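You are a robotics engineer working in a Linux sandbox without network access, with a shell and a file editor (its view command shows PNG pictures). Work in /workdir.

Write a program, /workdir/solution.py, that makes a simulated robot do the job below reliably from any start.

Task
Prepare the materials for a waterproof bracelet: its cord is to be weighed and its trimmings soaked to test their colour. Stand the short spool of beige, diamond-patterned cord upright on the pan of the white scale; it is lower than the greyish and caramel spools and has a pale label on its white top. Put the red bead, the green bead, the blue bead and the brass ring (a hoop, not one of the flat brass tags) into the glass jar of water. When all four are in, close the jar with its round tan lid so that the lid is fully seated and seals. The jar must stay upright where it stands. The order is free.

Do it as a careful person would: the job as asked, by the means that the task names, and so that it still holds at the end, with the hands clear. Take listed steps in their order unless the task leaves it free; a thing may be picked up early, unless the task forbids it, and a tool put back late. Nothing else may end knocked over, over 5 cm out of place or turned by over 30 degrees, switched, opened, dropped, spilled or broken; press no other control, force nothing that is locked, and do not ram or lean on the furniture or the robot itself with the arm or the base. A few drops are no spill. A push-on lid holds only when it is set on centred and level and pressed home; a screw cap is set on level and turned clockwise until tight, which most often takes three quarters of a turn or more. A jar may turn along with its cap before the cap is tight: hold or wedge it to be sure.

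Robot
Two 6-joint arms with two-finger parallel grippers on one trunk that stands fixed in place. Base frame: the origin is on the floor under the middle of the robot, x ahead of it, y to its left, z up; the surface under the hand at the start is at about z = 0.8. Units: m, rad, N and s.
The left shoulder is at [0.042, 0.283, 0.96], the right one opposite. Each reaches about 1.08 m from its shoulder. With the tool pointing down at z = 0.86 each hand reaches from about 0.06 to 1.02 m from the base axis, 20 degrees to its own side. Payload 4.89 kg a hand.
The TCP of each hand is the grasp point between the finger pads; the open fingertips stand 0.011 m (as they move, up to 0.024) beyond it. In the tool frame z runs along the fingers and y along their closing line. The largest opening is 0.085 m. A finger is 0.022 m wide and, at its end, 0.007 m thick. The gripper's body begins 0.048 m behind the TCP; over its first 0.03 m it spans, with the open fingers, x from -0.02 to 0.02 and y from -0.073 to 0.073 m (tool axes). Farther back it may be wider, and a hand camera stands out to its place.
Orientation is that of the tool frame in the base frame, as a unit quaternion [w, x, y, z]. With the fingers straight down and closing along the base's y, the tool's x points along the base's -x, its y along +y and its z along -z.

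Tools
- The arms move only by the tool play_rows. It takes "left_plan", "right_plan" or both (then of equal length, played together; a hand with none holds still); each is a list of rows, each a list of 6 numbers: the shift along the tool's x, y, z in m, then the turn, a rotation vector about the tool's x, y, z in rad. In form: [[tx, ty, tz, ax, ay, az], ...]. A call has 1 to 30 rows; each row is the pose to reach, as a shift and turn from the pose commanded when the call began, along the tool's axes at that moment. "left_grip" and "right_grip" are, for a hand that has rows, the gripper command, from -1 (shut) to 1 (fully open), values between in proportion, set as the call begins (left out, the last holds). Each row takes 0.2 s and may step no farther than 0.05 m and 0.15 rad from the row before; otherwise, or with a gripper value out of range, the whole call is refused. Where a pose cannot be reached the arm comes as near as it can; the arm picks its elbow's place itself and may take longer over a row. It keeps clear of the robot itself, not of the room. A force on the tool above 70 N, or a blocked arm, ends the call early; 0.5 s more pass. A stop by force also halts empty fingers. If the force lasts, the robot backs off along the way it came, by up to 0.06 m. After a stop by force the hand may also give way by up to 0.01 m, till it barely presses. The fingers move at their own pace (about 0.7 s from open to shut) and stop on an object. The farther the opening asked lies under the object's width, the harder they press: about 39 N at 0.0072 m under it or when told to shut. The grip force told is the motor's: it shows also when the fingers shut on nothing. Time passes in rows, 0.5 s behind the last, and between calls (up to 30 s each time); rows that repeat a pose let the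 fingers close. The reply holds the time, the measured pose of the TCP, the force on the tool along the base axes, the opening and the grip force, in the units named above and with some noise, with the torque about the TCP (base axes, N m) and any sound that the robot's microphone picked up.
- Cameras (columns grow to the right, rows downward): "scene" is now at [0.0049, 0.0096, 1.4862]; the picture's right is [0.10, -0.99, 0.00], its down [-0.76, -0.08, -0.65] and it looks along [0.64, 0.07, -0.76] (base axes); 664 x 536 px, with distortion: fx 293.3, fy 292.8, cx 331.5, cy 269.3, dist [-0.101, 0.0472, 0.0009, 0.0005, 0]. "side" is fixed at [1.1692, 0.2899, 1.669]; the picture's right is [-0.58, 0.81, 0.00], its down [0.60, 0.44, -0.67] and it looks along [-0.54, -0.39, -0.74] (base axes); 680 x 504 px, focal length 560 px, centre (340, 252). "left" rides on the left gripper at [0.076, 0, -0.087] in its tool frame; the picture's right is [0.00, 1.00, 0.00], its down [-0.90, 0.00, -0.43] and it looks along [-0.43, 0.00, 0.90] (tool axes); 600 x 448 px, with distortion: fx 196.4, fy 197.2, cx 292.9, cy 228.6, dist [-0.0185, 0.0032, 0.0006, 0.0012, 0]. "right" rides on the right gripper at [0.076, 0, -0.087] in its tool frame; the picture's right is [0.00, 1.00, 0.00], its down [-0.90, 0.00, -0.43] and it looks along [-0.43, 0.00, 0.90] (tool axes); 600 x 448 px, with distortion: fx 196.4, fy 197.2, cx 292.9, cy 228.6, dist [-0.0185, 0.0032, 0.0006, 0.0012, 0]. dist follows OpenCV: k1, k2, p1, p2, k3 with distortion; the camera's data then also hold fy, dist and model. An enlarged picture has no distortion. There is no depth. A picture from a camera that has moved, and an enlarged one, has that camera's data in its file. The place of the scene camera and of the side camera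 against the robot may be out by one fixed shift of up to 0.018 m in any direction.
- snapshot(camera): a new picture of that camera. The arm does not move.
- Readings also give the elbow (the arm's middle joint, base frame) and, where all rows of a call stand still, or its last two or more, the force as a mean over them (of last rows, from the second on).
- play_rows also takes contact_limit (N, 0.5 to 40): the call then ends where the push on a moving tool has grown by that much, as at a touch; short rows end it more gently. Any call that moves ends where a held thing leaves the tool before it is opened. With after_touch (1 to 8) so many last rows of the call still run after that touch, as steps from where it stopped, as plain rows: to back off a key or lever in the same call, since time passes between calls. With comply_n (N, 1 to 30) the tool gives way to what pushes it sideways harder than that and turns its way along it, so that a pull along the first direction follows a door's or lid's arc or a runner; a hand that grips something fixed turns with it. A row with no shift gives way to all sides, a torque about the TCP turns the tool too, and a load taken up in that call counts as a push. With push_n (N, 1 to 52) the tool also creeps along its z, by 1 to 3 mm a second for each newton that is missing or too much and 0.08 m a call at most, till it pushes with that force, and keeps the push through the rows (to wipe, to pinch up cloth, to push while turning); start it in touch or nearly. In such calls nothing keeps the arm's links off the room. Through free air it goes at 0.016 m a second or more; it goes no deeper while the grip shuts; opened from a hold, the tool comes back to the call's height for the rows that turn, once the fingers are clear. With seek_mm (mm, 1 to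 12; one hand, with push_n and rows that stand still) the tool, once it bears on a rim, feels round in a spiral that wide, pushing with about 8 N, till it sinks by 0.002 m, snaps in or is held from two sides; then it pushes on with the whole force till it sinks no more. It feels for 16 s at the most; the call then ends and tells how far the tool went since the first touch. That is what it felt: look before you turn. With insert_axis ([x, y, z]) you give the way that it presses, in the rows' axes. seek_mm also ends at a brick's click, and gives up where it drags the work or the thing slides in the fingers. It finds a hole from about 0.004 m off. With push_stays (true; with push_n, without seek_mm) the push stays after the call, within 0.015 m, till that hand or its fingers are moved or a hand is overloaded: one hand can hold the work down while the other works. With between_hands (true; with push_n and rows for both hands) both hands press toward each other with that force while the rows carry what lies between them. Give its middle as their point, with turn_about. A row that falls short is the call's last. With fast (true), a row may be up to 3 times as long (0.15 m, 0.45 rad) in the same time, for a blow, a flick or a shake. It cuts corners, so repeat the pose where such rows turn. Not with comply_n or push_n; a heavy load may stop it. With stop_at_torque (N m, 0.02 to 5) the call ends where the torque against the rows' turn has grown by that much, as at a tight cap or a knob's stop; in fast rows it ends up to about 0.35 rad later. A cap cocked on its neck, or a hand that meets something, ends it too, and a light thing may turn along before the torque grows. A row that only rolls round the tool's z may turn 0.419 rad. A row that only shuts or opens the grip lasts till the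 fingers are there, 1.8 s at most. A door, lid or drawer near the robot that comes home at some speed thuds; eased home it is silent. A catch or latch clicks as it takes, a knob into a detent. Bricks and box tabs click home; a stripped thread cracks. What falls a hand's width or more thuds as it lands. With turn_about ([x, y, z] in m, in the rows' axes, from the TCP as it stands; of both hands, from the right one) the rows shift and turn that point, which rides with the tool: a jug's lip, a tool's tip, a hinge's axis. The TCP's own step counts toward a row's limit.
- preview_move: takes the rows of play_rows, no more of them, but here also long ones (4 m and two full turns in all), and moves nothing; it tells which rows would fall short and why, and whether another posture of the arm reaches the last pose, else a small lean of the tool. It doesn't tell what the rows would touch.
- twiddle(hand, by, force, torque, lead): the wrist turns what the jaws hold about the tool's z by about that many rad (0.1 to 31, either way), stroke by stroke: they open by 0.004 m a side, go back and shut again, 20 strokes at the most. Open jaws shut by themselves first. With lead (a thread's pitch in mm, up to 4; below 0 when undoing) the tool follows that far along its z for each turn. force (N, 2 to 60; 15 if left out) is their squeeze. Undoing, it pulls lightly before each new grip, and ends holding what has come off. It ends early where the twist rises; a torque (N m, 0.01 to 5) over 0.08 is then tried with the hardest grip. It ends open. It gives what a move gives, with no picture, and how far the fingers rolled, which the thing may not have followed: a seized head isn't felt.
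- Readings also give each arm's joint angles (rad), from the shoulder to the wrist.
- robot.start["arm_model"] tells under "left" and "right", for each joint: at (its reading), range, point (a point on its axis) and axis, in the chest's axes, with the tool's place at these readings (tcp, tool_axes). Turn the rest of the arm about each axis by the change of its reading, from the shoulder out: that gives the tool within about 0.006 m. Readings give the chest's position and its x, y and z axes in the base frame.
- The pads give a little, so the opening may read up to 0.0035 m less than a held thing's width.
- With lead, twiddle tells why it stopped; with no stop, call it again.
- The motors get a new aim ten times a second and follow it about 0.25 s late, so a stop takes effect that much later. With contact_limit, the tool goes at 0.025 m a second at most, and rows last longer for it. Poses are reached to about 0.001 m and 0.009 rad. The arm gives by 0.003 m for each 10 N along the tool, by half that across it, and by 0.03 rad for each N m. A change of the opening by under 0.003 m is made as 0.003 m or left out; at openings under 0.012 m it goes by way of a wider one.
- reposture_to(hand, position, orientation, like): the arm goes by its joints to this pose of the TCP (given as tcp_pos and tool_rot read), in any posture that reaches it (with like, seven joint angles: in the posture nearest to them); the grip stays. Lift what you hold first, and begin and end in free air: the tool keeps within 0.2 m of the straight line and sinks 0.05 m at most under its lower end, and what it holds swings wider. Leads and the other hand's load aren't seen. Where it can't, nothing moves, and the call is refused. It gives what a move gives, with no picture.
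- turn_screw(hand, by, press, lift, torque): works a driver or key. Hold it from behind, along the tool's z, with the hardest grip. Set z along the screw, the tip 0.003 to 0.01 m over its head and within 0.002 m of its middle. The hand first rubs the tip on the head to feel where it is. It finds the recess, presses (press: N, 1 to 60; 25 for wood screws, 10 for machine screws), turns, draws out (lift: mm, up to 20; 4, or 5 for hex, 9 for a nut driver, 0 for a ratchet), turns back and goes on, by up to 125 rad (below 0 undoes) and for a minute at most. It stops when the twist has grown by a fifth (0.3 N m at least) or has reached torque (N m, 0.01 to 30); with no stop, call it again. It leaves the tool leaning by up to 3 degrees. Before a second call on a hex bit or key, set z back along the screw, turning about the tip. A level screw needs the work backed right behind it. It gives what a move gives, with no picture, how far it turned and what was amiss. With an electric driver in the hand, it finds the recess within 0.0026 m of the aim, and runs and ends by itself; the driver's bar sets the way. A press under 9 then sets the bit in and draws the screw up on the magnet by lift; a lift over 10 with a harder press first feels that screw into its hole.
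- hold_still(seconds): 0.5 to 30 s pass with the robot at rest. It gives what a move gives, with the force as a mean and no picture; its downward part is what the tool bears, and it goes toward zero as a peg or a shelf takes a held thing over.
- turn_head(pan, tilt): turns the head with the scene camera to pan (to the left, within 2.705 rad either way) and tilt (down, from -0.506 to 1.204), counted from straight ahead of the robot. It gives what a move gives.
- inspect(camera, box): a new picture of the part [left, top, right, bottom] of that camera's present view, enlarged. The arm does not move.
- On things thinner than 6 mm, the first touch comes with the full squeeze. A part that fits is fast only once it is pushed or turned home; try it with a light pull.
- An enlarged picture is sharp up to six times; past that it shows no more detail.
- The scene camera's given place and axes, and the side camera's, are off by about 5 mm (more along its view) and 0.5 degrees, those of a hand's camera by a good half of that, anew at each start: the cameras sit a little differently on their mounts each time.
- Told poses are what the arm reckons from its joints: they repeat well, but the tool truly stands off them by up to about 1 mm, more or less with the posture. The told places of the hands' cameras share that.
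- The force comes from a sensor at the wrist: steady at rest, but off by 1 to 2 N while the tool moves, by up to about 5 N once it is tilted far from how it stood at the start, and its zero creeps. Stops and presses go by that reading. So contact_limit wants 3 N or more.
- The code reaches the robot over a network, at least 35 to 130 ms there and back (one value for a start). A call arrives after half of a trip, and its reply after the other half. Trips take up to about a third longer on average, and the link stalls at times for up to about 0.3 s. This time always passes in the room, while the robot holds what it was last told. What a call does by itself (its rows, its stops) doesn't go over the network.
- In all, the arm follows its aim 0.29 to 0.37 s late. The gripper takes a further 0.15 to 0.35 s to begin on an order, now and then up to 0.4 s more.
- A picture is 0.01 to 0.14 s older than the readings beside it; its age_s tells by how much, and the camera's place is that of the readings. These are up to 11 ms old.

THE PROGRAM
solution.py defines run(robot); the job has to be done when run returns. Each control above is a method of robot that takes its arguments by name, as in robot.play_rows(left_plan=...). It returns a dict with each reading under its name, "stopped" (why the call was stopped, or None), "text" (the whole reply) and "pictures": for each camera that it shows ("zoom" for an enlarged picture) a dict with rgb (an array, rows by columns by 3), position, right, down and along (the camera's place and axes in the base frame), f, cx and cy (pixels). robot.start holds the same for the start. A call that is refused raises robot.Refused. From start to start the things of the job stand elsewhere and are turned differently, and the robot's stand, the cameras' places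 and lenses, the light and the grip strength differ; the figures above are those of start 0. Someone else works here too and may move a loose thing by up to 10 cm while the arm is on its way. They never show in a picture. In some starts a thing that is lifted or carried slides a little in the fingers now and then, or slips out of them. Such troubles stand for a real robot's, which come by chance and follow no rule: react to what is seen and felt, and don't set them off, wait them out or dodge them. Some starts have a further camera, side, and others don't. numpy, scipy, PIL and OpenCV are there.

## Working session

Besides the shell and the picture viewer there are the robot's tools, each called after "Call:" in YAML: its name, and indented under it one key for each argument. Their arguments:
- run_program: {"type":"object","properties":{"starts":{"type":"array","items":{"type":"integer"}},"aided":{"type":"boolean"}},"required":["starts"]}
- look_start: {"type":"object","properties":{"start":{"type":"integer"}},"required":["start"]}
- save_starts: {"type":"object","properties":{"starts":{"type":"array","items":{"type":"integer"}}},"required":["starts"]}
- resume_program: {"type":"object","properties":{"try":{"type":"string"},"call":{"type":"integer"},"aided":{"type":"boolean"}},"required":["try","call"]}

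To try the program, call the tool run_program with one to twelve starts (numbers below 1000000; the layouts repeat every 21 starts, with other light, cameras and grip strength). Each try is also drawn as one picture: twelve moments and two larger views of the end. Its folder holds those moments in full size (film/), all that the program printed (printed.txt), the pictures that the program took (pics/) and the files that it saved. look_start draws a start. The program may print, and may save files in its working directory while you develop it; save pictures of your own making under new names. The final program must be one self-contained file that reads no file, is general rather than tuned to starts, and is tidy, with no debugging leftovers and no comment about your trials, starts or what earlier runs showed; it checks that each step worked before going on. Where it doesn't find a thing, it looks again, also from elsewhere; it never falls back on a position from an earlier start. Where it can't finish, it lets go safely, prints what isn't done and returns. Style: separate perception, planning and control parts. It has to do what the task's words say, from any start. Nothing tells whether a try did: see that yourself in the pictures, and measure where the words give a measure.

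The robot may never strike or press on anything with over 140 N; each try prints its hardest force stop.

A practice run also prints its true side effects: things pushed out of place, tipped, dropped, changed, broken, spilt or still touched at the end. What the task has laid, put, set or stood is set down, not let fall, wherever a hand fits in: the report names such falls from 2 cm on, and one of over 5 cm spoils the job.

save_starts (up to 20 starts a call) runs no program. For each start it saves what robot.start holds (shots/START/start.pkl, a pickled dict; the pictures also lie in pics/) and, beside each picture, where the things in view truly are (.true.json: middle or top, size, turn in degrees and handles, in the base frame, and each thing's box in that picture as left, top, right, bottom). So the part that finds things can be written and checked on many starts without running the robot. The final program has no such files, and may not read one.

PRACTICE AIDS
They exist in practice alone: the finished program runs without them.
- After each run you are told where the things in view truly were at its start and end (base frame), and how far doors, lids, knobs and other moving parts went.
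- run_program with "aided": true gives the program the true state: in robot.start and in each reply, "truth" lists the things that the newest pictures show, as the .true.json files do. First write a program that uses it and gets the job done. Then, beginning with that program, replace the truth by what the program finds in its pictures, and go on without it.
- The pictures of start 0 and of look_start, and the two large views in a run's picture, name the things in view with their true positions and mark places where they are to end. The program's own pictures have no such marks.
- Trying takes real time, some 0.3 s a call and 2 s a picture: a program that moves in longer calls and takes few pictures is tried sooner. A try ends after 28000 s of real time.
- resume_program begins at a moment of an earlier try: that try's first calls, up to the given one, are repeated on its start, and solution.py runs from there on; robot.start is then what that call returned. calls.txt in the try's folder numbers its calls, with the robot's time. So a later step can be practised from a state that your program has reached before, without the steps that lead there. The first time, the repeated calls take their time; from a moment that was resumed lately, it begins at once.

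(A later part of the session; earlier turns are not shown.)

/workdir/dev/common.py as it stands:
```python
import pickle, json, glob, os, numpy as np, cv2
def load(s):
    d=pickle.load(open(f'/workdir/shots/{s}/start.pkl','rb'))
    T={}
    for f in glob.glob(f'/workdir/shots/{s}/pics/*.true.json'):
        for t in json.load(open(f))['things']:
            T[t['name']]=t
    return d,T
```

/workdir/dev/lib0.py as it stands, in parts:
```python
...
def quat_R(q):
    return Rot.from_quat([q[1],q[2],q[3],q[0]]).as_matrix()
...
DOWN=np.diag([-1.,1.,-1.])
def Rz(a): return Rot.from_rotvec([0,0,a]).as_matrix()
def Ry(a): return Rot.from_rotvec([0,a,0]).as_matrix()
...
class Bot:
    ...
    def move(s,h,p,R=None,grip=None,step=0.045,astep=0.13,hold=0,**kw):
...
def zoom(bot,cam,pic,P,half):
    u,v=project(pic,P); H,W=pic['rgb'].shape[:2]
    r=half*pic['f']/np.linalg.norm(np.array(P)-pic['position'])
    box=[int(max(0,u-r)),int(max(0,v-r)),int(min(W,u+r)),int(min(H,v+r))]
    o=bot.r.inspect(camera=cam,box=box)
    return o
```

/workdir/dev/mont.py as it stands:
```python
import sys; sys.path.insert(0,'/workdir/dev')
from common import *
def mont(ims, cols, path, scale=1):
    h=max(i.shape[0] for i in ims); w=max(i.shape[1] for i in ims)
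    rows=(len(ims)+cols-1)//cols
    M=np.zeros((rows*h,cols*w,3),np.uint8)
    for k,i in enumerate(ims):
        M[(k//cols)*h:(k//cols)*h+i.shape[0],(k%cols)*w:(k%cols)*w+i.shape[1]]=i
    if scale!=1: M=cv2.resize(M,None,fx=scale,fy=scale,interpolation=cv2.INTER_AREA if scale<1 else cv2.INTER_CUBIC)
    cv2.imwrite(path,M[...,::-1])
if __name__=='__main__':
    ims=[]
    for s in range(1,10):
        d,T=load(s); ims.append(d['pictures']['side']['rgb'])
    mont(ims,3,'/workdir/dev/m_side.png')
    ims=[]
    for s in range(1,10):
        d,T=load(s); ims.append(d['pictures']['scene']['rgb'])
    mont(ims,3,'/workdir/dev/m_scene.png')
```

View /workdir/dev/a.png

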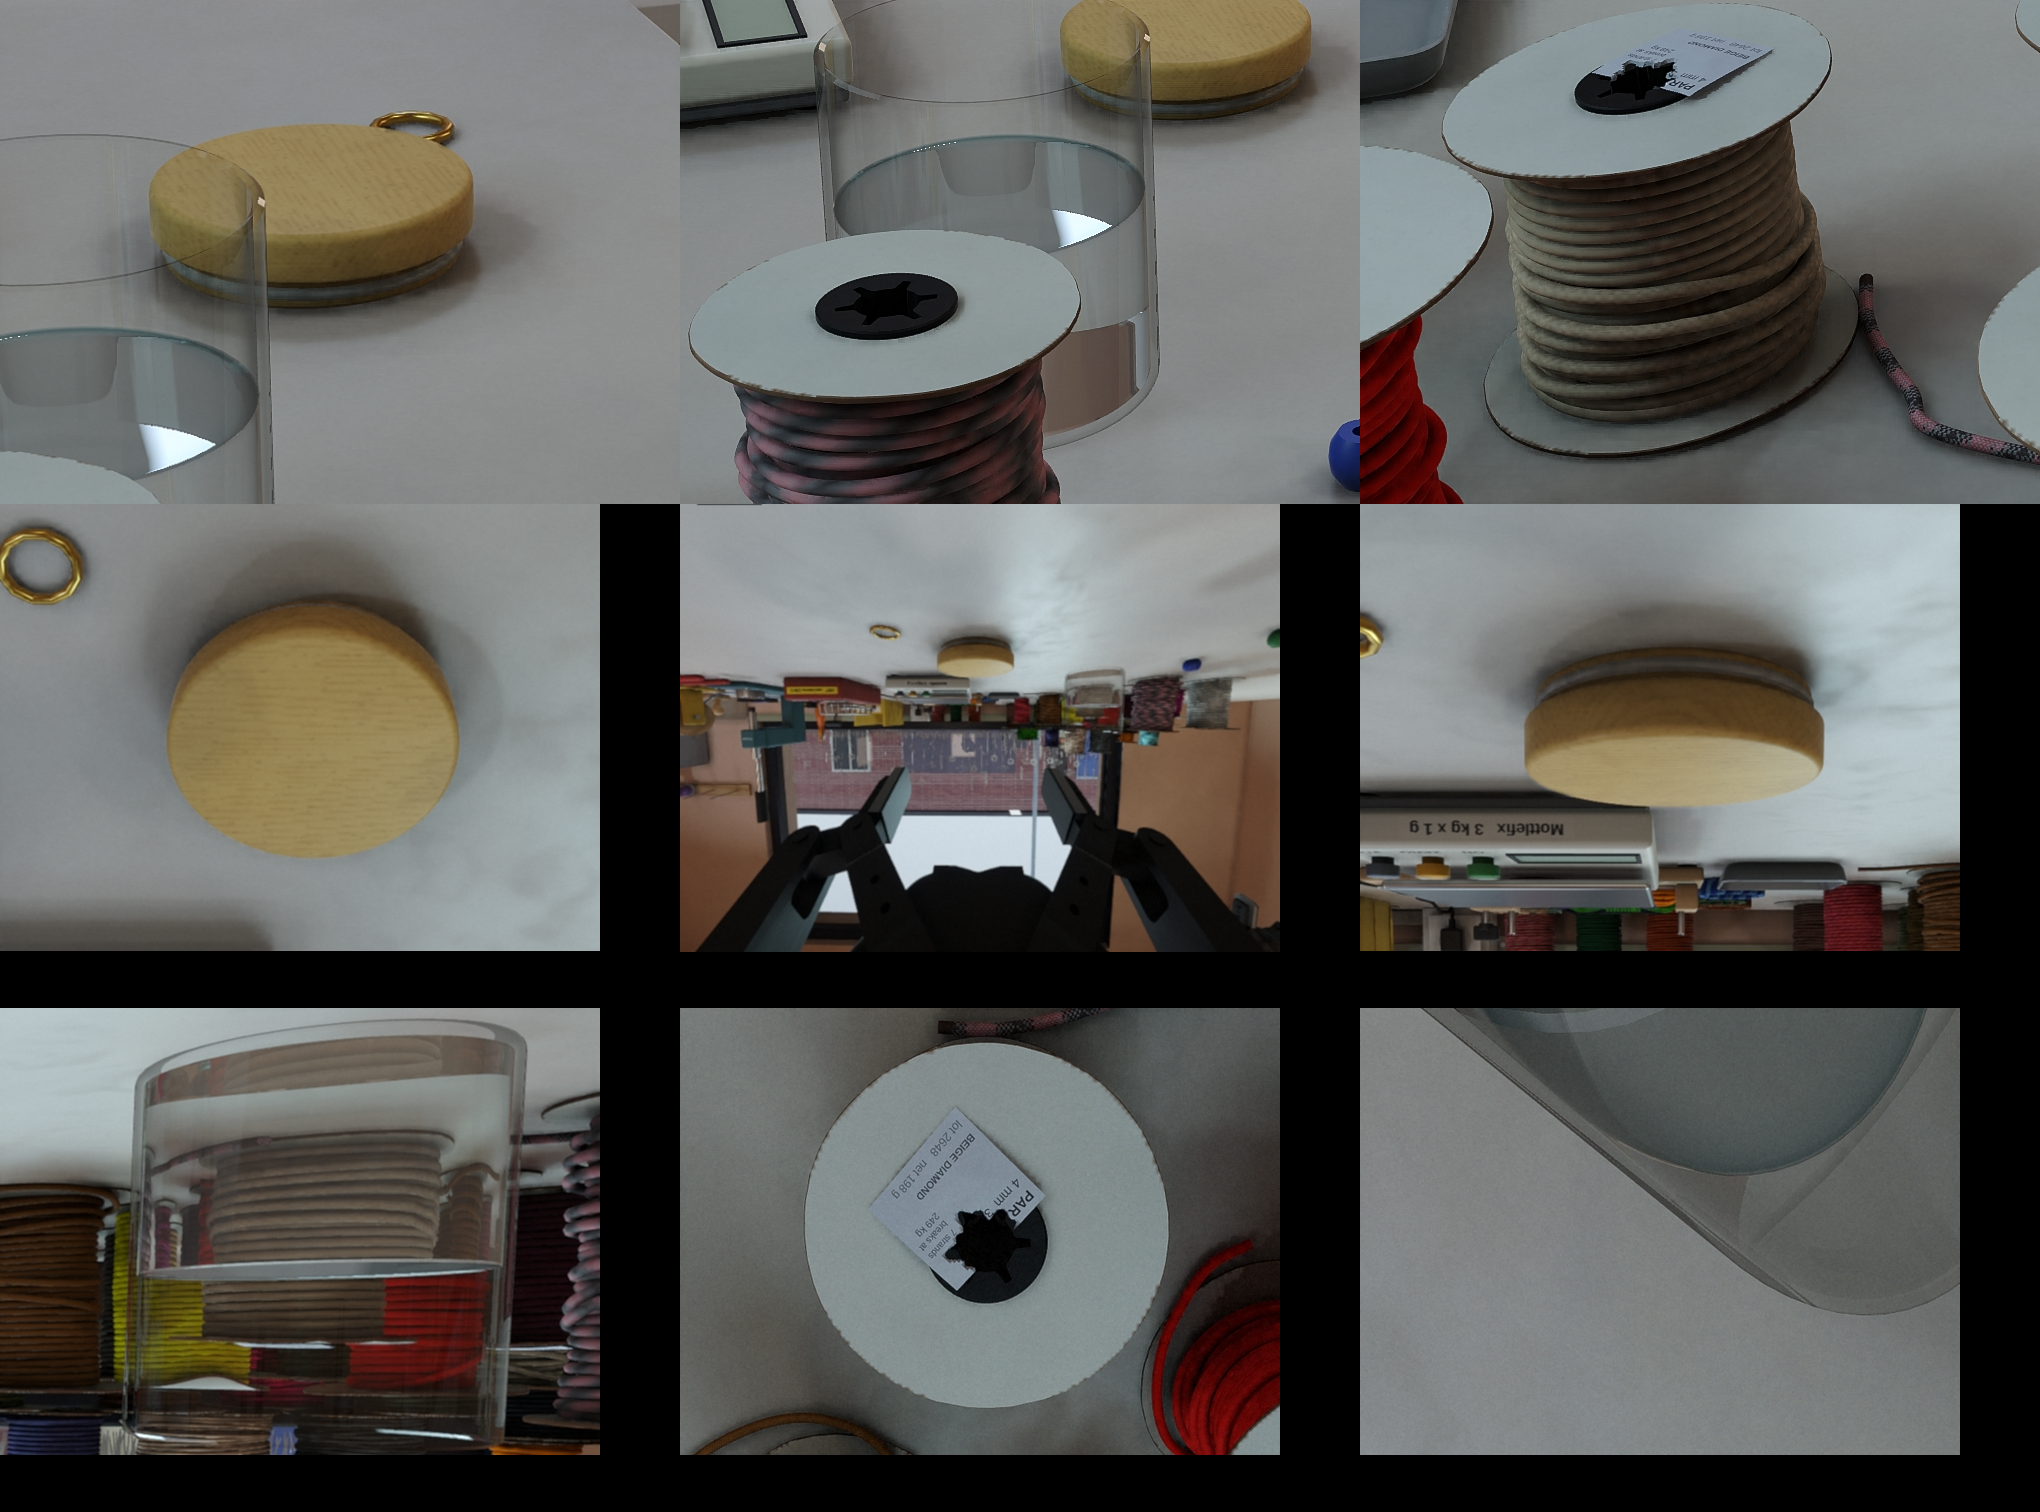

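```bash
cd /workdir; cat > dev/kin.py <<'E'
import numpy as np
SIDE={'left':1.0,'right':-1.0}
UP=np.array([0,0,1.0])
class Arm:
    def __init__(s,hand,start):
        m=start['arm_model'][hand]; s.s=SIDE[hand]
        pt=np.array(m['point'])+np.array(start['chest position']); ax=np.array(m['axis'])
        s.base=pt[0]; n=ax[1]
        flat=lambda v: np.linalg.norm(v-(v@n)*n)
        s.upper=flat(pt[3]-pt[1]); s.fore=flat(pt[4]-pt[3])
        s.offset=abs((pt[5]-pt[0])@n)
        tcp=np.array(m['tcp'])+np.array(start['chest position']); tz=np.array(m['tool_axes'])[2]
        s.link=abs((tcp-pt[5])@ax[5]); s.tool=abs((tcp-pt[5])@ax[6])
        s.range=np.array(m['range'])[[0,1,3,4,5,6]]
    def ik(s,p,R,flip=False):
        p=np.asarray(p,float); zt=R[...,2]; xt=R[...,0]
        c=p-s.tool*zt; r=c-s.base
        rho=np.hypot(r[...,0],r[...,1])
        phi=np.arctan2(r[...,1],r[...,0])+s.s*np.arcsin(np.clip(s.offset/rho,-1,1))
        z0=np.zeros_like(phi)
        u=np.stack([np.cos(phi),np.sin(phi),z0],-1); n=np.stack([-np.sin(phi),np.cos(phi),z0],-1)
        dot=lambda a,b:(a*b).sum(-1)
        sg=-1 if flip else 1
        q6=sg*np.arccos(np.clip(-s.s*dot(zt,n),-1,1))
        beta=np.arctan2(-sg*dot(zt,u),-sg*zt[...,2])
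        w=u*np.cos(beta)[...,None]-UP*np.sin(beta)[...,None]
        w1=c-s.link*w
        a=dot(w1-s.base,u); h=w1[...,2]-s.base[2]
        D=np.hypot(a,h)
        q4=np.arccos(np.clip((D*D-s.upper**2-s.fore**2)/(2*s.upper*s.fore),-1,1))
        q2=np.arctan2(a,h)-np.arctan2(s.fore*np.sin(q4),s.upper+s.fore*np.cos(q4))
        q5=q2+q4-beta; q5=(q5-s.range[3].mean()+np.pi)%(2*np.pi)-np.pi+s.range[3].mean()
        q7=-s.s*np.arctan2(dot(np.cross(-w,xt),zt),dot(-w,xt))
        q=np.stack([-s.s*phi,q2,q4,q5,q6,q7],-1)
        elbow=s.base+s.upper*(u*np.sin(q2)[...,None]+UP*np.cos(q2)[...,None])
        return dict(q=q,spare=s.upper+s.fore-D,c=c,w1=w1,w=w,n=n,u=u,elbow=elbow)
E
python3 -c "
import sys; sys.path.insert(0,'dev')
from common import *; from kin import *; from lib0 import *
d,T=load(9)
for h in SIDE:
    A=Arm(h,d); print(vars(A))
    print(A.ik(d[h+'_tcp_pos'],quat_R(d[h+'_tool_rot']))['q'].round(3), d[h+'_joint angles'])
print(A.ik([0.3999, -0.1301, 0.9305],quat_R([0.563, 0.001, 0.827, 0.0]))['q'].round(3),[0.75, 0.548, 0.0, 2.562, 4.185, 2.26, 0.332])
A=Arm('left',d)
print(A.ik([0.8978, 0.2096, 1.0349],quat_R([0.001, 0.0, 1.0, -0.001])))
"
cat dev/lib0.py > solution.py; cat >> solution.py <<'E'
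def run(robot):
    b=Bot(robot)
    # left hand faces its flat side to the right camera
    b.move('left',[0.5,0.15,1.1],Rz(-np.pi/2)@DOWN)
    R=Rz(np.pi/2)@Ry(-np.pi/2+0.445)@DOWN
    o=b.move('right',[0.5,-0.12,1.16],R)
    print(o['text'])
    for g in (1,0.7,-0.3,-0.55,-1):
        o=b.move('left',b.cmd['left'][0],grip=g,hold=3)
        print(g,o['left_grip_width'],o['left_tcp_pos'],o['left_tool_rot'])
        pic=robot.snapshot(camera='right')['pictures']['right']
        zoom(b,'right',pic,[0.5,0.15,1.15],0.11)
    o=b.move('left',[0.5,0.15,1.1],DOWN,grip=1)
    print(o['left_tcp_pos'],o['left_tool_rot'])
    pic=robot.snapshot(camera='right')['pictures']['right']
    zoom(b,'right',pic,[0.48,0.15,1.17],0.13)
    o=b.move('left',[0.5,0.15,1.1],Rz(np.pi/2)@DOWN,grip=1)
    print(o['left_tcp_pos'],o['left_tool_rot'])
    pic=robot.snapshot(camera='right')['pictures']['right']
    zoom(b,'right',pic,[0.5,0.15,1.17],0.13)
E
```

```text
{'s': 1.0, 'base': array([0.0601, 0.42  , 0.96  ]), 'upper': np.float64(0.42499291244475434), 'fore': np.float64(0.3919808538619779), 'offset': np.float64(0.13399203999999998), 'link': np.float64(0.10003097999999994), 'tool': np.float64(0.24203502), 'range': array([[-2.96706,  2.96706],
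       [-1.65806,  1.95477],
       [ 0.03491,  2.86234],
       [-1.15192,  4.76475],
       [-2.96706,  2.96706],
       [-3.05433,  3.05433]])}
[-0.109  0.021  1.461  1.482  1.571 -0.109] [-0.11, 0.021, 0.0, 1.461, 1.482, 1.571, -0.108]
{'s': -1.0, 'base': array([ 0.0601, -0.42  ,  0.96  ]), 'upper': np.float64(0.4250342320212408), 'fore': np.float64(0.39207026029508585), 'offset': np.float64(0.13399265), 'link': np.float64(0.09998710000000001), 'tool': np.float64(0.24210424), 'range': array([[-2.96706,  2.96706],
       [-1.65806,  1.95477],
       [ 0.03491,  2.86234],
       [-1.15192,  4.76475],
       [-2.96706,  2.96706],
       [-3.05433,  3.05433]])}
[ 0.279 -0.117  1.503  1.388  1.571  0.279] [0.279, -0.117, 0.0, 1.503, 1.388, 1.571, 0.278]
[0.751 0.547 2.561 4.184 2.26  0.332] [0.75, 0.548, 0.0, 2.562, 4.185, 2.26, 0.332]
{'q': array([0.08979658, 1.14193557, 0.06366238, 1.20776924, 1.56898374,
       0.08979855]), 'spare': np.float64(0.0004131780849500055), 'c': array([0.89731593, 0.21008407, 1.27693405]), 'w1': array([0.79768821, 0.21905442, 1.27671686]), 'w': array([ 0.99596865, -0.08967574,  0.00217129]), 'n': array([0.08967596, 0.995971  , 0.        ]), 'u': array([ 0.995971  , -0.08967596,  0.        ]), 'elbow': array([0.44504835, 0.38533974, 1.13672693])}
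```

Call:
run_program:
  starts: [9]
  aided: true

```text
start 9: the program ran to its end; ended at 25 s after 23 calls; force stops 0; side effects: none; picture: runs/004_start9/film.png
truly, at the start (base frame, m): beige diamond cord spool middle [0.871, 0.209, 0.843], turned -81.0 degrees; scale pan top [0.829, -0.225, 0.844], turned -90.0 degrees; red bead middle [0.425, 0.321, 0.808], turned 91.0 degrees; glass storage jar middle [0.672, 0.098, 0.857], turned -92.0 degrees; green bead middle [0.482, 0.171, 0.808], turned -179.0 degrees; blue bead middle [0.584, 0.193, 0.808], turned 128.0 degrees; brass lead ring middle [0.491, -0.222, 0.802], turned -16.0 degrees; pink camouflage cord spool middle [0.728, 0.268, 0.859], turned -63.0 degrees; white cord spool middle [0.747, 0.416, 0.856], turned -90.0 degrees; lid middle [0.55, -0.13, 0.813], turned -90.0 degrees; pink camouflage cord end middle [0.784, 0.272, 0.804]
truly, at the end (base frame, m): beige diamond cord spool middle [0.871, 0.209, 0.843], turned -81.0 degrees; scale pan top [0.829, -0.225, 0.844], turned -90.0 degrees; red bead middle [0.425, 0.321, 0.808], turned 91.0 degrees; glass storage jar middle [0.672, 0.098, 0.857], turned -92.0 degrees; green bead middle [0.482, 0.171, 0.808], turned -179.0 degrees; blue bead middle [0.584, 0.193, 0.808], turned 128.0 degrees; brass lead ring middle [0.491, -0.222, 0.802], turned -16.0 degrees; lid middle [0.55, -0.13, 0.813], turned -90.0 degrees; pink camouflage cord spool middle [0.728, 0.268, 0.859], turned -63.0 degrees; scale's ON key middle [0.713, -0.235, 0.838], slid to -0.0 (shut 0.0, open 0.004); scale's ZERO key middle [0.713, -0.263, 0.838], slid to -0.0 (shut 0.0, open 0.004); scale's gram and metre key middle [0.713, -0.291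, 0.838], slid to -0.0 (shut 0.0, open 0.004); pink camouflage cord end middle [0.784, 0.272, 0.804]; white cord spool middle [0.747, 0.416, 0.856], turned -90.0 degrees
truly, parts that move: scale's ON key slides from 0 (shut) to 4 (open) mm: -0 at the start, -0 to -0 on the way, -0 at the end; scale's ZERO key slides from 0 (shut) to 4 (open) mm: -0 at the start, -0 to -0 on the way, -0 at the end; scale's gram and metre key slides from 0 (shut) to 4 (open) mm: -0 at the start, -0 to -0 on the way, -0 at the end
time: 7.2
left_tcp_pos: [0.5003, 0.1499, 1.1001]
left_tool_rot: [-0.001, 0.708, 0.706, 0.001]
left_force: [0.6, 0.6, 0.3]
left_moment: [-0.1, 0.09, 0.01]
left_grip_width: 0.0851
left_gripper_force: 0.0
left_joint angles: [0.29, 0.023, 0.0, 1.658, 1.679, 1.574, -1.283]
left_elbow: [0.067, 0.411, 1.385]
right_tcp_pos: [0.5003, -0.1199, 1.1603]
right_tool_rot: [0.377, -0.597, 0.599, 0.378]
right_force: [1.2, -1.5, 0.1]
right_moment: [0.03, 0.08, 0.12]
right_grip_width: 0.0851
right_gripper_force: 0.1
right_joint angles: [-0.12, -0.12, 0.0, 1.932, 1.567, 0.459, -1.84]
right_elbow: [0.01, -0.4069, 1.3819]
right joints allow a turn about the tool's z of: [4.887, -1.222]
chest position: [0.0002, -0.0, 0.96]
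chest axes: [[1.0, 0.0, -0.0001], [0.0, 1.0, 0.0], [0.0001, 0.0, 1.0]]
head pan, tilt: [0.255, 0.658]
1 0.0851 [0.5002, 0.1499, 1.1001] [-0.001, 0.708, 0.706, 0.001]
0.7 0.0725 [0.5002, 0.15, 1.1001] [-0.001, 0.707, 0.707, 0.001]
-0.3 0.0305 [0.5002, 0.1499, 1.1001] [-0.001, 0.707, 0.707, 0.001]
-0.55 0.0193 [0.5002, 0.1499, 1.1001] [-0.001, 0.707, 0.707, 0.001]
-1 0.0 [0.5002, 0.15, 1.1001] [-0.001, 0.707, 0.707, 0.001]
[0.5, 0.1499, 1.1002] [-0.002, 0.0, 1.0, 0.001]
[0.5, 0.1498, 1.1003] [0.0, 0.707, -0.707, -0.001]
```

```bash
cd /workdir; ls runs/004_start9/pics | grep zoom.png; cat >> dev/common.py <<'E'
def loadpic(path):
    j=json.load(open(path.replace('.png','.json')))
    p={k:(np.array(v) if isinstance(v,list) else v) for k,v in j.items()}
    p['rgb']=cv2.imread(path)[...,::-1].copy()
    return p
def proj(pic,P):
    d=np.asarray(P)-pic['position']; z=d@pic['along']
    x=d@pic['right']/z; y=d@pic['down']/z
    k=pic.get('dist')
    if k is not None:
        r2=x*x+y*y; g=1+k[0]*r2+k[1]*r2*r2+k[4]*r2**3
        x,y=x*g+2*k[2]*x*y+k[3]*(r2+2*x*x), y*g+k[2]*(r2+2*y*y)+2*k[3]*x*y
    return np.stack([pic['cx']+pic['f']*x, pic['cy']+pic.get('fy',pic['f'])*y],-1)
def rect(pic,o,ex,ey,xr,yr,res,grid=0.01,gamma=1):
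    xs=np.arange(xr[0],xr[1],res); ys=np.arange(yr[0],yr[1],res)
    P=np.array(o)+xs[None,:,None]*np.array(ex)+ys[:,None,None]*np.array(ey)
    uv=proj(pic,P).astype(np.float32)
    im=cv2.remap(pic['rgb'],uv[...,0],uv[...,1],cv2.INTER_CUBIC)
    if gamma!=1: im=(255*(im/255.)**gamma).astype(np.uint8)
    if grid:
        ov=im.copy()
        for g in np.arange(np.ceil(xr[0]/grid),xr[1]/grid):
            x=int(round((g*grid-xr[0])/res)); cv2.line(ov,(x,0),(x,len(ys)),(0,255,0) if g%5 else (255,0,0),1)
            if g%2==0: cv2.putText(im,str(int(round(g*grid*1000))),(x+1,10),0,0.35,(255,255,0))
        for g in np.arange(np.ceil(yr[0]/grid),yr[1]/grid):
            y=int(round((g*grid-yr[0])/res)); cv2.line(ov,(0,y),(len(xs),y),(0,255,0) if g%5 else (255,0,0),1)
            if g%2==0: cv2.putText(im,str(int(round(g*grid*1000))),(0,y-1),0,0.35,(255,255,0))
        im=cv2.addWeighted(im,0.75,ov,0.25,0)
    return im
E
python3 -c "
import sys; sys.path.insert(0,'dev')
from mont import *
fs=sorted(glob.glob('runs/004_start9/pics/*zoom.png'))
ims=[rect(loadpic(f),[0.5001,0.15,1.1001],[1,0,0],[0,0,-1],(-0.12,0.10),(-0.17,0.035),0.00033,gamma=0.55) for f in [fs[i] for i in (0,1,2,3,5,6)]]
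mont(ims,3,'dev/a.png')
"
```

```text
006_zoom.png
009_zoom.png
013_zoom.png
016_zoom.png
019_zoom.png
023_zoom.png
026_zoom.png
```

View /workdir/dev/a.png

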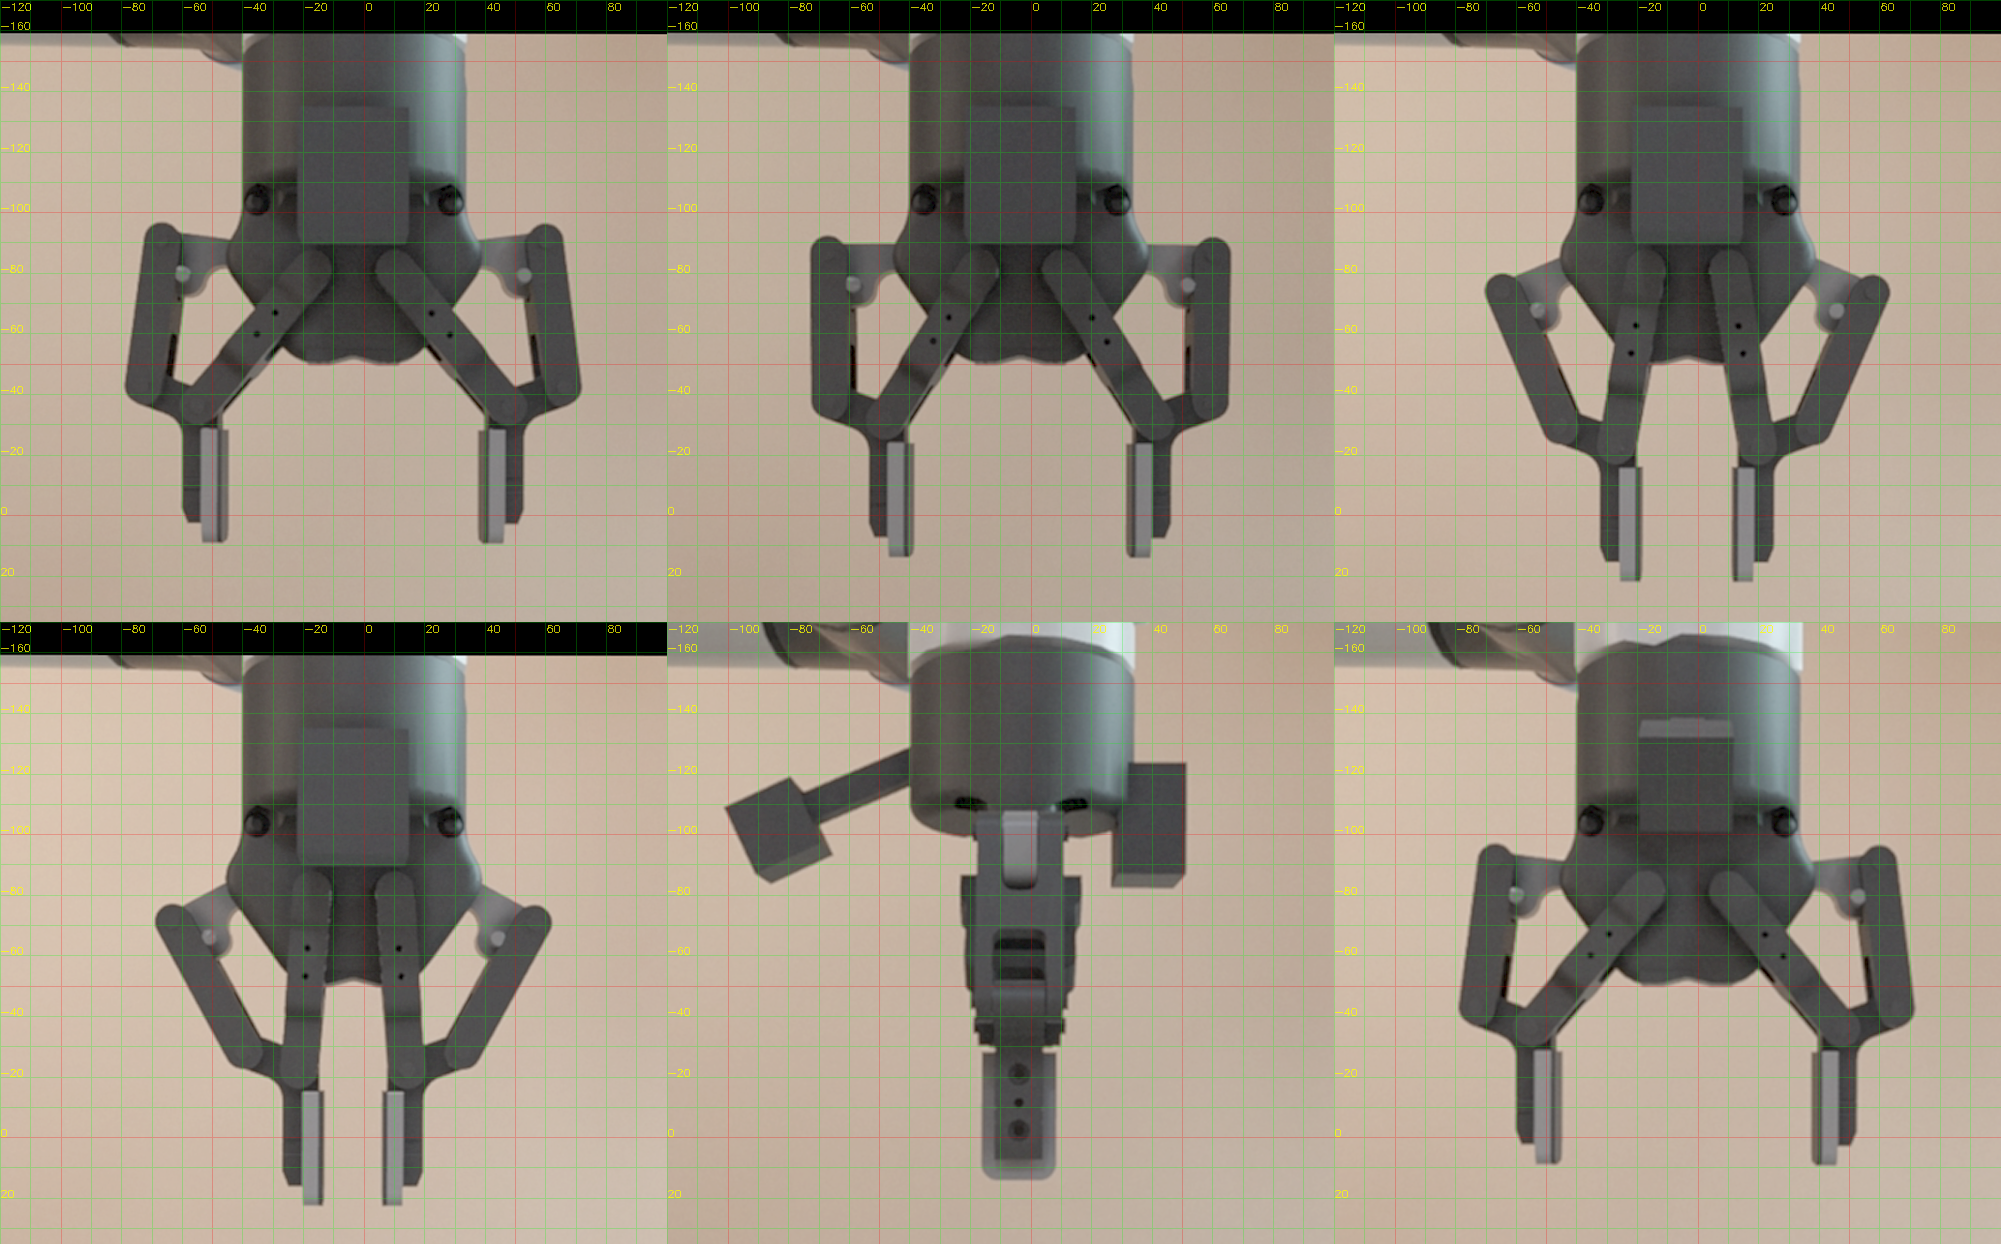

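```bash
cd /workdir; cat >> dev/lib0.py <<'E'
def brief(o,h):
    return ' '.join(f"{k}={o[h+'_'+k]}" for k in('tcp_pos','force','moment','grip_width','gripper_force'))+f" t={o['time']} stop={o['stopped']} "+' | '.join(l for l in o['text'].split('\n') if not any(l.startswith(x) for x in('left_','right_','time','chest','head','left joints','right joints')))
def show(b,names):
    o=b.r.snapshot(camera='side')
    for t in o['truth']:
        if any(n in t['name'] for n in names): print('   TRUTH',t['name'],t.get('centre'),'tilt',t.get('tilt'),t.get('foot_top_z'))
    return o['pictures']['side']
def G(w): return float(np.clip(2*w/0.085-1,-1,1))
E
cat dev/lib0.py > solution.py; cat >> solution.py <<'E'
def run(robot):
    b=Bot(robot)
    lid=np.array([0.55,-0.13,0.813]); jar=np.array([0.672,0.098,0.857]); sp=np.array([0.871,0.209,0.843])
    h='left'
    bead=np.array([0.482,0.171])
    b.move(h,[*bead,0.9],DOWN,grip=G(0.05))
    o=b.move(h,[*bead,0.827]); print(brief(o,h))
    o=b.move(h,[*bead,0.827],grip=-1,hold=3); print(brief(o,h))
    o=b.move(h,[*bead,0.98]); print(brief(o,h))
    pic=robot.snapshot(camera=h)['pictures'][h]
    o=b.move(h,[*jar[:2],0.98]); print(brief(o,h))
    pic=robot.snapshot(camera=h)['pictures'][h]
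    o=b.move(h,[*jar[:2],0.915]); print(brief(o,h))
    o=b.move(h,[*jar[:2],0.90],contact_limit=4); print(brief(o,h))
    zoom(b,'side',show(b,['green']),jar+[0,0,0.05],0.08)
    o=b.move(h,[*jar[:2],0.90],grip=G(0.028),hold=3); print(brief(o,h))
    o=b.move(h,[*jar[:2],1.0]); print(brief(o,h))
    zoom(b,'side',show(b,['green']),jar+[0,0,0.05],0.08)
    b.move(h,[0.5,0.35,1.15])
    h='right'
    b.move(h,[lid[0]-0.05,lid[1],0.9],DOWN,grip=1)
    b.move(h,[lid[0]-0.05,lid[1],0.82])
    o=b.move(h,[lid[0]-0.03,lid[1],0.82],step=0.005); print(brief(o,h))
    zoom(b,'side',show(b,['lid']),lid,0.08)
    o=b.move(h,b.cmd[h][0],grip=G(0.078),hold=4); print(brief(o,h))
    zoom(b,'side',show(b,['lid']),lid,0.08)
    o=b.move(h,b.cmd[h][0]+[0,0,0.015],step=0.005,hold=2); print(brief(o,h))
    zoom(b,'side',show(b,['lid']),lid,0.08)
    o=robot.hold_still(seconds=10); print(brief(o,h))
    zoom(b,'side',show(b,['lid']),lid,0.08)
E
```

```text
(no output)
```

Call:
run_program:
  starts: [9]
  aided: true

```text
start 9: the program ran to its end; ended at 39 s after 30 calls; force stops 0; side effects: none; picture: runs/005_start9/film.png
truly, at the start (base frame, m): beige diamond cord spool middle [0.871, 0.209, 0.843], turned -81.0 degrees; scale pan top [0.829, -0.225, 0.844], turned -90.0 degrees; red bead middle [0.425, 0.321, 0.808], turned 91.0 degrees; glass storage jar middle [0.672, 0.098, 0.857], turned -92.0 degrees; green bead middle [0.482, 0.171, 0.808], turned -179.0 degrees; blue bead middle [0.584, 0.193, 0.808], turned 128.0 degrees; brass lead ring middle [0.491, -0.222, 0.802], turned -16.0 degrees; pink camouflage cord spool middle [0.728, 0.268, 0.859], turned -63.0 degrees; white cord spool middle [0.747, 0.416, 0.856], turned -90.0 degrees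; lid middle [0.55, -0.13, 0.813], turned -90.0 degrees; pink camouflage cord end middle [0.784, 0.272, 0.804]
truly, at the end (base frame, m): beige diamond cord spool middle [0.871, 0.209, 0.843], turned -81.0 degrees; scale pan top [0.829, -0.225, 0.844], turned -90.0 degrees; red bead middle [0.425, 0.321, 0.808], turned 91.0 degrees; glass storage jar middle [0.672, 0.098, 0.857], turned -92.0 degrees; green bead middle [0.544, 0.155, 0.808], turned -179.0 degrees; blue bead middle [0.584, 0.193, 0.808], turned 128.0 degrees; brass lead ring middle [0.491, -0.222, 0.802], turned -16.0 degrees; lid middle [0.564, -0.129, 0.813], turned -86.0 degrees; scale's ON key middle [0.713, -0.235, 0.838], slid to -0.0 (shut 0.0, open 0.004); scale's ZERO key middle [0.713, -0.263, 0.838], slid to -0.0 (shut 0.0, open 0.004); scale's gram and metre key middle [0.713, -0.291, 0.838], slid to -0.0 (shut 0.0, open 0.004); cord scale middle [0.795, -0.225, 0.815], turned -90.0 degrees; scale pan middle [0.829, -0.225, 0.841], slid to -0.0 (shut -0.002, open 0.008); pink camouflage cord spool middle [0.728, 0.268, 0.859], turned -63.0 degrees; white cord spool middle [0.747, 0.416, 0.856], turned -90.0 degrees; sealer's switch middle [0.732, -0.504, 0.858], slid to 0.0 (shut 0.0, open 0.016)
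truly, parts that move: scale's ON key slides from 0 (shut) to 4 (open) mm: -0 at the start, -0 to -0 on the way, -0 at the end; scale's ZERO key slides from 0 (shut) to 4 (open) mm: -0 at the start, -0 to -0 on the way, -0 at the end; scale's gram and metre key slides from 0 (shut) to 4 (open) mm: -0 at the start, -0 to -0 on the way, -0 at the end; scale pan slides from -2 (shut) to 8 (open) mm: -0 at the start, -0 to -0 on the way, -0 at the end; sealer's switch slides from 0 (shut) to 16 (open) mm: 0 at the start, 0 to 0 on the way, 0 at the end
tcp_pos=[0.4816, 0.171, 0.827] force=[0.8, 0.5, 0.7] moment=[-0.09, 0.08, 0.02] grip_width=0.0504 gripper_force=0.0 t=3.6 stop=None 
tcp_pos=[0.4815, 0.1711, 0.8269] force=[0.1, 0.4, 0.5] moment=[-0.08, 0.01, 0.01] grip_width=0.0 gripper_force=32.2 t=6.0 stop=None 
tcp_pos=[0.4817, 0.1708, 0.9803] force=[0.0, 0.1, 0.1] moment=[-0.03, 0.01, 0.0] grip_width=0.0 gripper_force=32.4 t=7.6 stop=None 
tcp_pos=[0.6712, 0.0978, 0.9796] force=[0.0, 0.5, -0.1] moment=[-0.09, -0.02, 0.0] grip_width=0.0 gripper_force=32.3 t=9.5 stop=None 
tcp_pos=[0.6715, 0.0977, 0.9154] force=[0.2, 0.1, 0.4] moment=[-0.03, 0.01, 0.01] grip_width=0.0 gripper_force=32.9 t=10.8 stop=None 
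tcp_pos=[0.6716, 0.0978, 0.9] force=[0.1, 0.2, 0.1] moment=[-0.04, 0.01, 0.01] grip_width=0.0 gripper_force=31.8 t=12.2 stop=None 
   TRUTH green bead [0.544, 0.155, 0.808] tilt 0 [0.8, 0.816]
tcp_pos=[0.6716, 0.0978, 0.9001] force=[-0.1, -0.2, 0.3] moment=[0.02, -0.01, 0.0] grip_width=0.028 gripper_force=0.1 t=14.5 stop=None 
tcp_pos=[0.6719, 0.0978, 1.0007] force=[-0.1, 0.2, 0.2] moment=[-0.02, 0.0, -0.01] grip_width=0.028 gripper_force=0.1 t=15.9 stop=None 
   TRUTH green bead [0.544, 0.155, 0.808] tilt 0 [0.8, 0.816]
tcp_pos=[0.52, -0.1303, 0.8206] force=[0.0, 0.5, -0.2] moment=[-0.07, 0.03, -0.03] grip_width=0.0851 gripper_force=0.3 t=23.8 stop=None 
   TRUTH lid [0.555, -0.13, 0.813] tilt 0 [0.8, 0.825]
tcp_pos=[0.52, -0.1303, 0.8206] force=[0.0, 0.3, -0.2] moment=[-0.06, 0.03, -0.04] grip_width=0.0784 gripper_force=0.1 t=26.1 stop=None 
   TRUTH lid [0.564, -0.129, 0.813] tilt 0 [0.8, 0.825]
tcp_pos=[0.5193, -0.1302, 0.8348] force=[0.1, 0.5, -0.6] moment=[-0.08, 0.01, -0.03] grip_width=0.0784 gripper_force=0.0 t=28.3 stop=None 
   TRUTH lid [0.564, -0.129, 0.813] tilt 0 [0.8, 0.825]
tcp_pos=[0.5193, -0.1302, 0.8347] force=[-0.2, 0.4, -0.4] moment=[-0.07, -0.02, -0.02] grip_width=0.0784 gripper_force=0.1 t=39.0 stop=None 
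   TRUTH lid [0.564, -0.129, 0.813] tilt 0 [0.8, 0.825]
```

```bash
cd /workdir; cat > dev/hand.py <<'E'
import numpy as np
def tip(w): return 0.011+np.sqrt(0.0575**2-(w/2-0.0055)**2)-0.044
def box(x,y,z,st=0.002):
    g=[np.linspace(a,b,max(2,int(np.ceil((b-a)/st))+1)) for a,b in (x,y,z)]
    return np.stack(np.meshgrid(*g,indexing='ij'),-1).reshape(-1,3)
def link(a,b,r,hx,st=0.002):
    a=np.array(a);b=np.array(b); n=int(np.linalg.norm(b-a)/st)+2
    c=np.linspace(a,b,n); ang=np.linspace(0,2*np.pi,12,endpoint=False)
    yz=(c[:,None]+r*np.stack([np.cos(ang),np.sin(ang)],-1)).reshape(-1,2)
    return np.concatenate([np.c_[np.full(len(yz),x),yz] for x in np.linspace(-hx,hx,13)])
def handpts(w):
    h=w/2;t=tip(w)
    P=[box((-.011,.011),(h,h+.0075),(t-.0375,t)), box((-.008,.008),(h+.0075,h+.0135),(t-.045,t-.007)),
       link((.0132,-.0775),(h+.0077,t-.0445),.0065,.0195), link((h+.0255,t-.051),(.064,t-.1),.007,.0135), box((-.016,.016),(0,.025),(-.1,-.048)), box((-.0375,.0375),(0,.0375),(-.12,-.098),0.004),
       box((.03,.053),(0,.016),(-.12,-.08),0.004)]
    return P
if __name__=='__main__':
    for th in (35,40,45,50,55,60):
        t=np.radians(th); z=np.array([np.sin(t),0,-np.cos(t)]); x=np.array([np.cos(t),0,np.sin(t)]); R=np.stack([x,np.cross(z,x),z],1)
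        P=np.concatenate(handpts(0.085)+handpts(0.079)+handpts(0.072))@R.T
        print('theta',th)
        for d in np.arange(0.02,0.066,0.005):
            best=None
            for a in np.arange(0.03,-0.02,-0.001):
                Q=P+[-a,0,-d]
                r=np.hypot(Q[:,0],Q[:,1])
                dist=np.hypot(np.maximum(r-0.0495,0),np.maximum(abs(Q[:,2]+0.001)-0.001,0)).min()
                dist=min(dist,np.hypot(np.maximum(r-0.0495,0),np.maximum(Q[:,2]+0.085,0)).min())
                if dist<0.002: break
                best=a
            if best is None: continue
            tt=tip(0.074); over=tt*np.sin(t)+0.011*np.cos(t)-best
            print(f'   d={d:.3f} a={best:.3f} pad past axis={over:.4f} corner z={0.887-d-tt*np.cos(t)+0.011*np.sin(t):.3f}')
E
python3 dev/hand.py
```

```text
theta 35
theta 40
   d=0.055 a=0.029 pad past axis=-0.0109 corner z=0.828
   d=0.060 a=0.026 pad past axis=-0.0079 corner z=0.823
theta 45
   d=0.030 a=0.030 pad past axis=-0.0115 corner z=0.854
   d=0.040 a=0.030 pad past axis=-0.0115 corner z=0.844
   d=0.045 a=0.029 pad past axis=-0.0105 corner z=0.839
   d=0.050 a=0.027 pad past axis=-0.0085 corner z=0.834
   d=0.055 a=0.023 pad past axis=-0.0045 corner z=0.829
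   d=0.060 a=0.020 pad past axis=-0.0015 corner z=0.824
theta 50
   d=0.025 a=0.028 pad past axis=-0.0094 corner z=0.861
   d=0.030 a=0.027 pad past axis=-0.0084 corner z=0.856
   d=0.035 a=0.028 pad past axis=-0.0094 corner z=0.851
   d=0.040 a=0.026 pad past axis=-0.0074 corner z=0.846
   d=0.045 a=0.026 pad past axis=-0.0074 corner z=0.841
   d=0.050 a=0.021 pad past axis=-0.0024 corner z=0.836
   d=0.055 a=0.017 pad past axis=0.0016 corner z=0.831
   d=0.060 a=0.012 pad past axis=0.0066 corner z=0.826
theta 55
   d=0.025 a=0.025 pad past axis=-0.0063 corner z=0.862
   d=0.030 a=0.025 pad past axis=-0.0063 corner z=0.857
   d=0.035 a=0.025 pad past axis=-0.0063 corner z=0.852
   d=0.040 a=0.022 pad past axis=-0.0033 corner z=0.847
   d=0.045 a=0.020 pad past axis=-0.0013 corner z=0.842
   d=0.050 a=0.014 pad past axis=0.0047 corner z=0.837
   d=0.055 a=0.009 pad past axis=0.0097 corner z=0.832
   d=0.060 a=0.004 pad past axis=0.0147 corner z=0.827
theta 60
   d=0.020 a=0.030 pad past axis=-0.0114 corner z=0.869
   d=0.025 a=0.020 pad past axis=-0.0014 corner z=0.864
   d=0.030 a=0.023 pad past axis=-0.0044 corner z=0.859
   d=0.035 a=0.021 pad past axis=-0.0024 corner z=0.854
   d=0.040 a=0.018 pad past axis=0.0006 corner z=0.849
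   d=0.045 a=0.013 pad past axis=0.0056 corner z=0.844
   d=0.050 a=0.007 pad past axis=0.0116 corner z=0.839
   d=0.055 a=-0.000 pad past axis=0.0186 corner z=0.834
   d=0.060 a=-0.008 pad past axis=0.0266 corner z=0.829
   d=0.065 a=-0.003 pad past axis=0.0216 corner z=0.824
```

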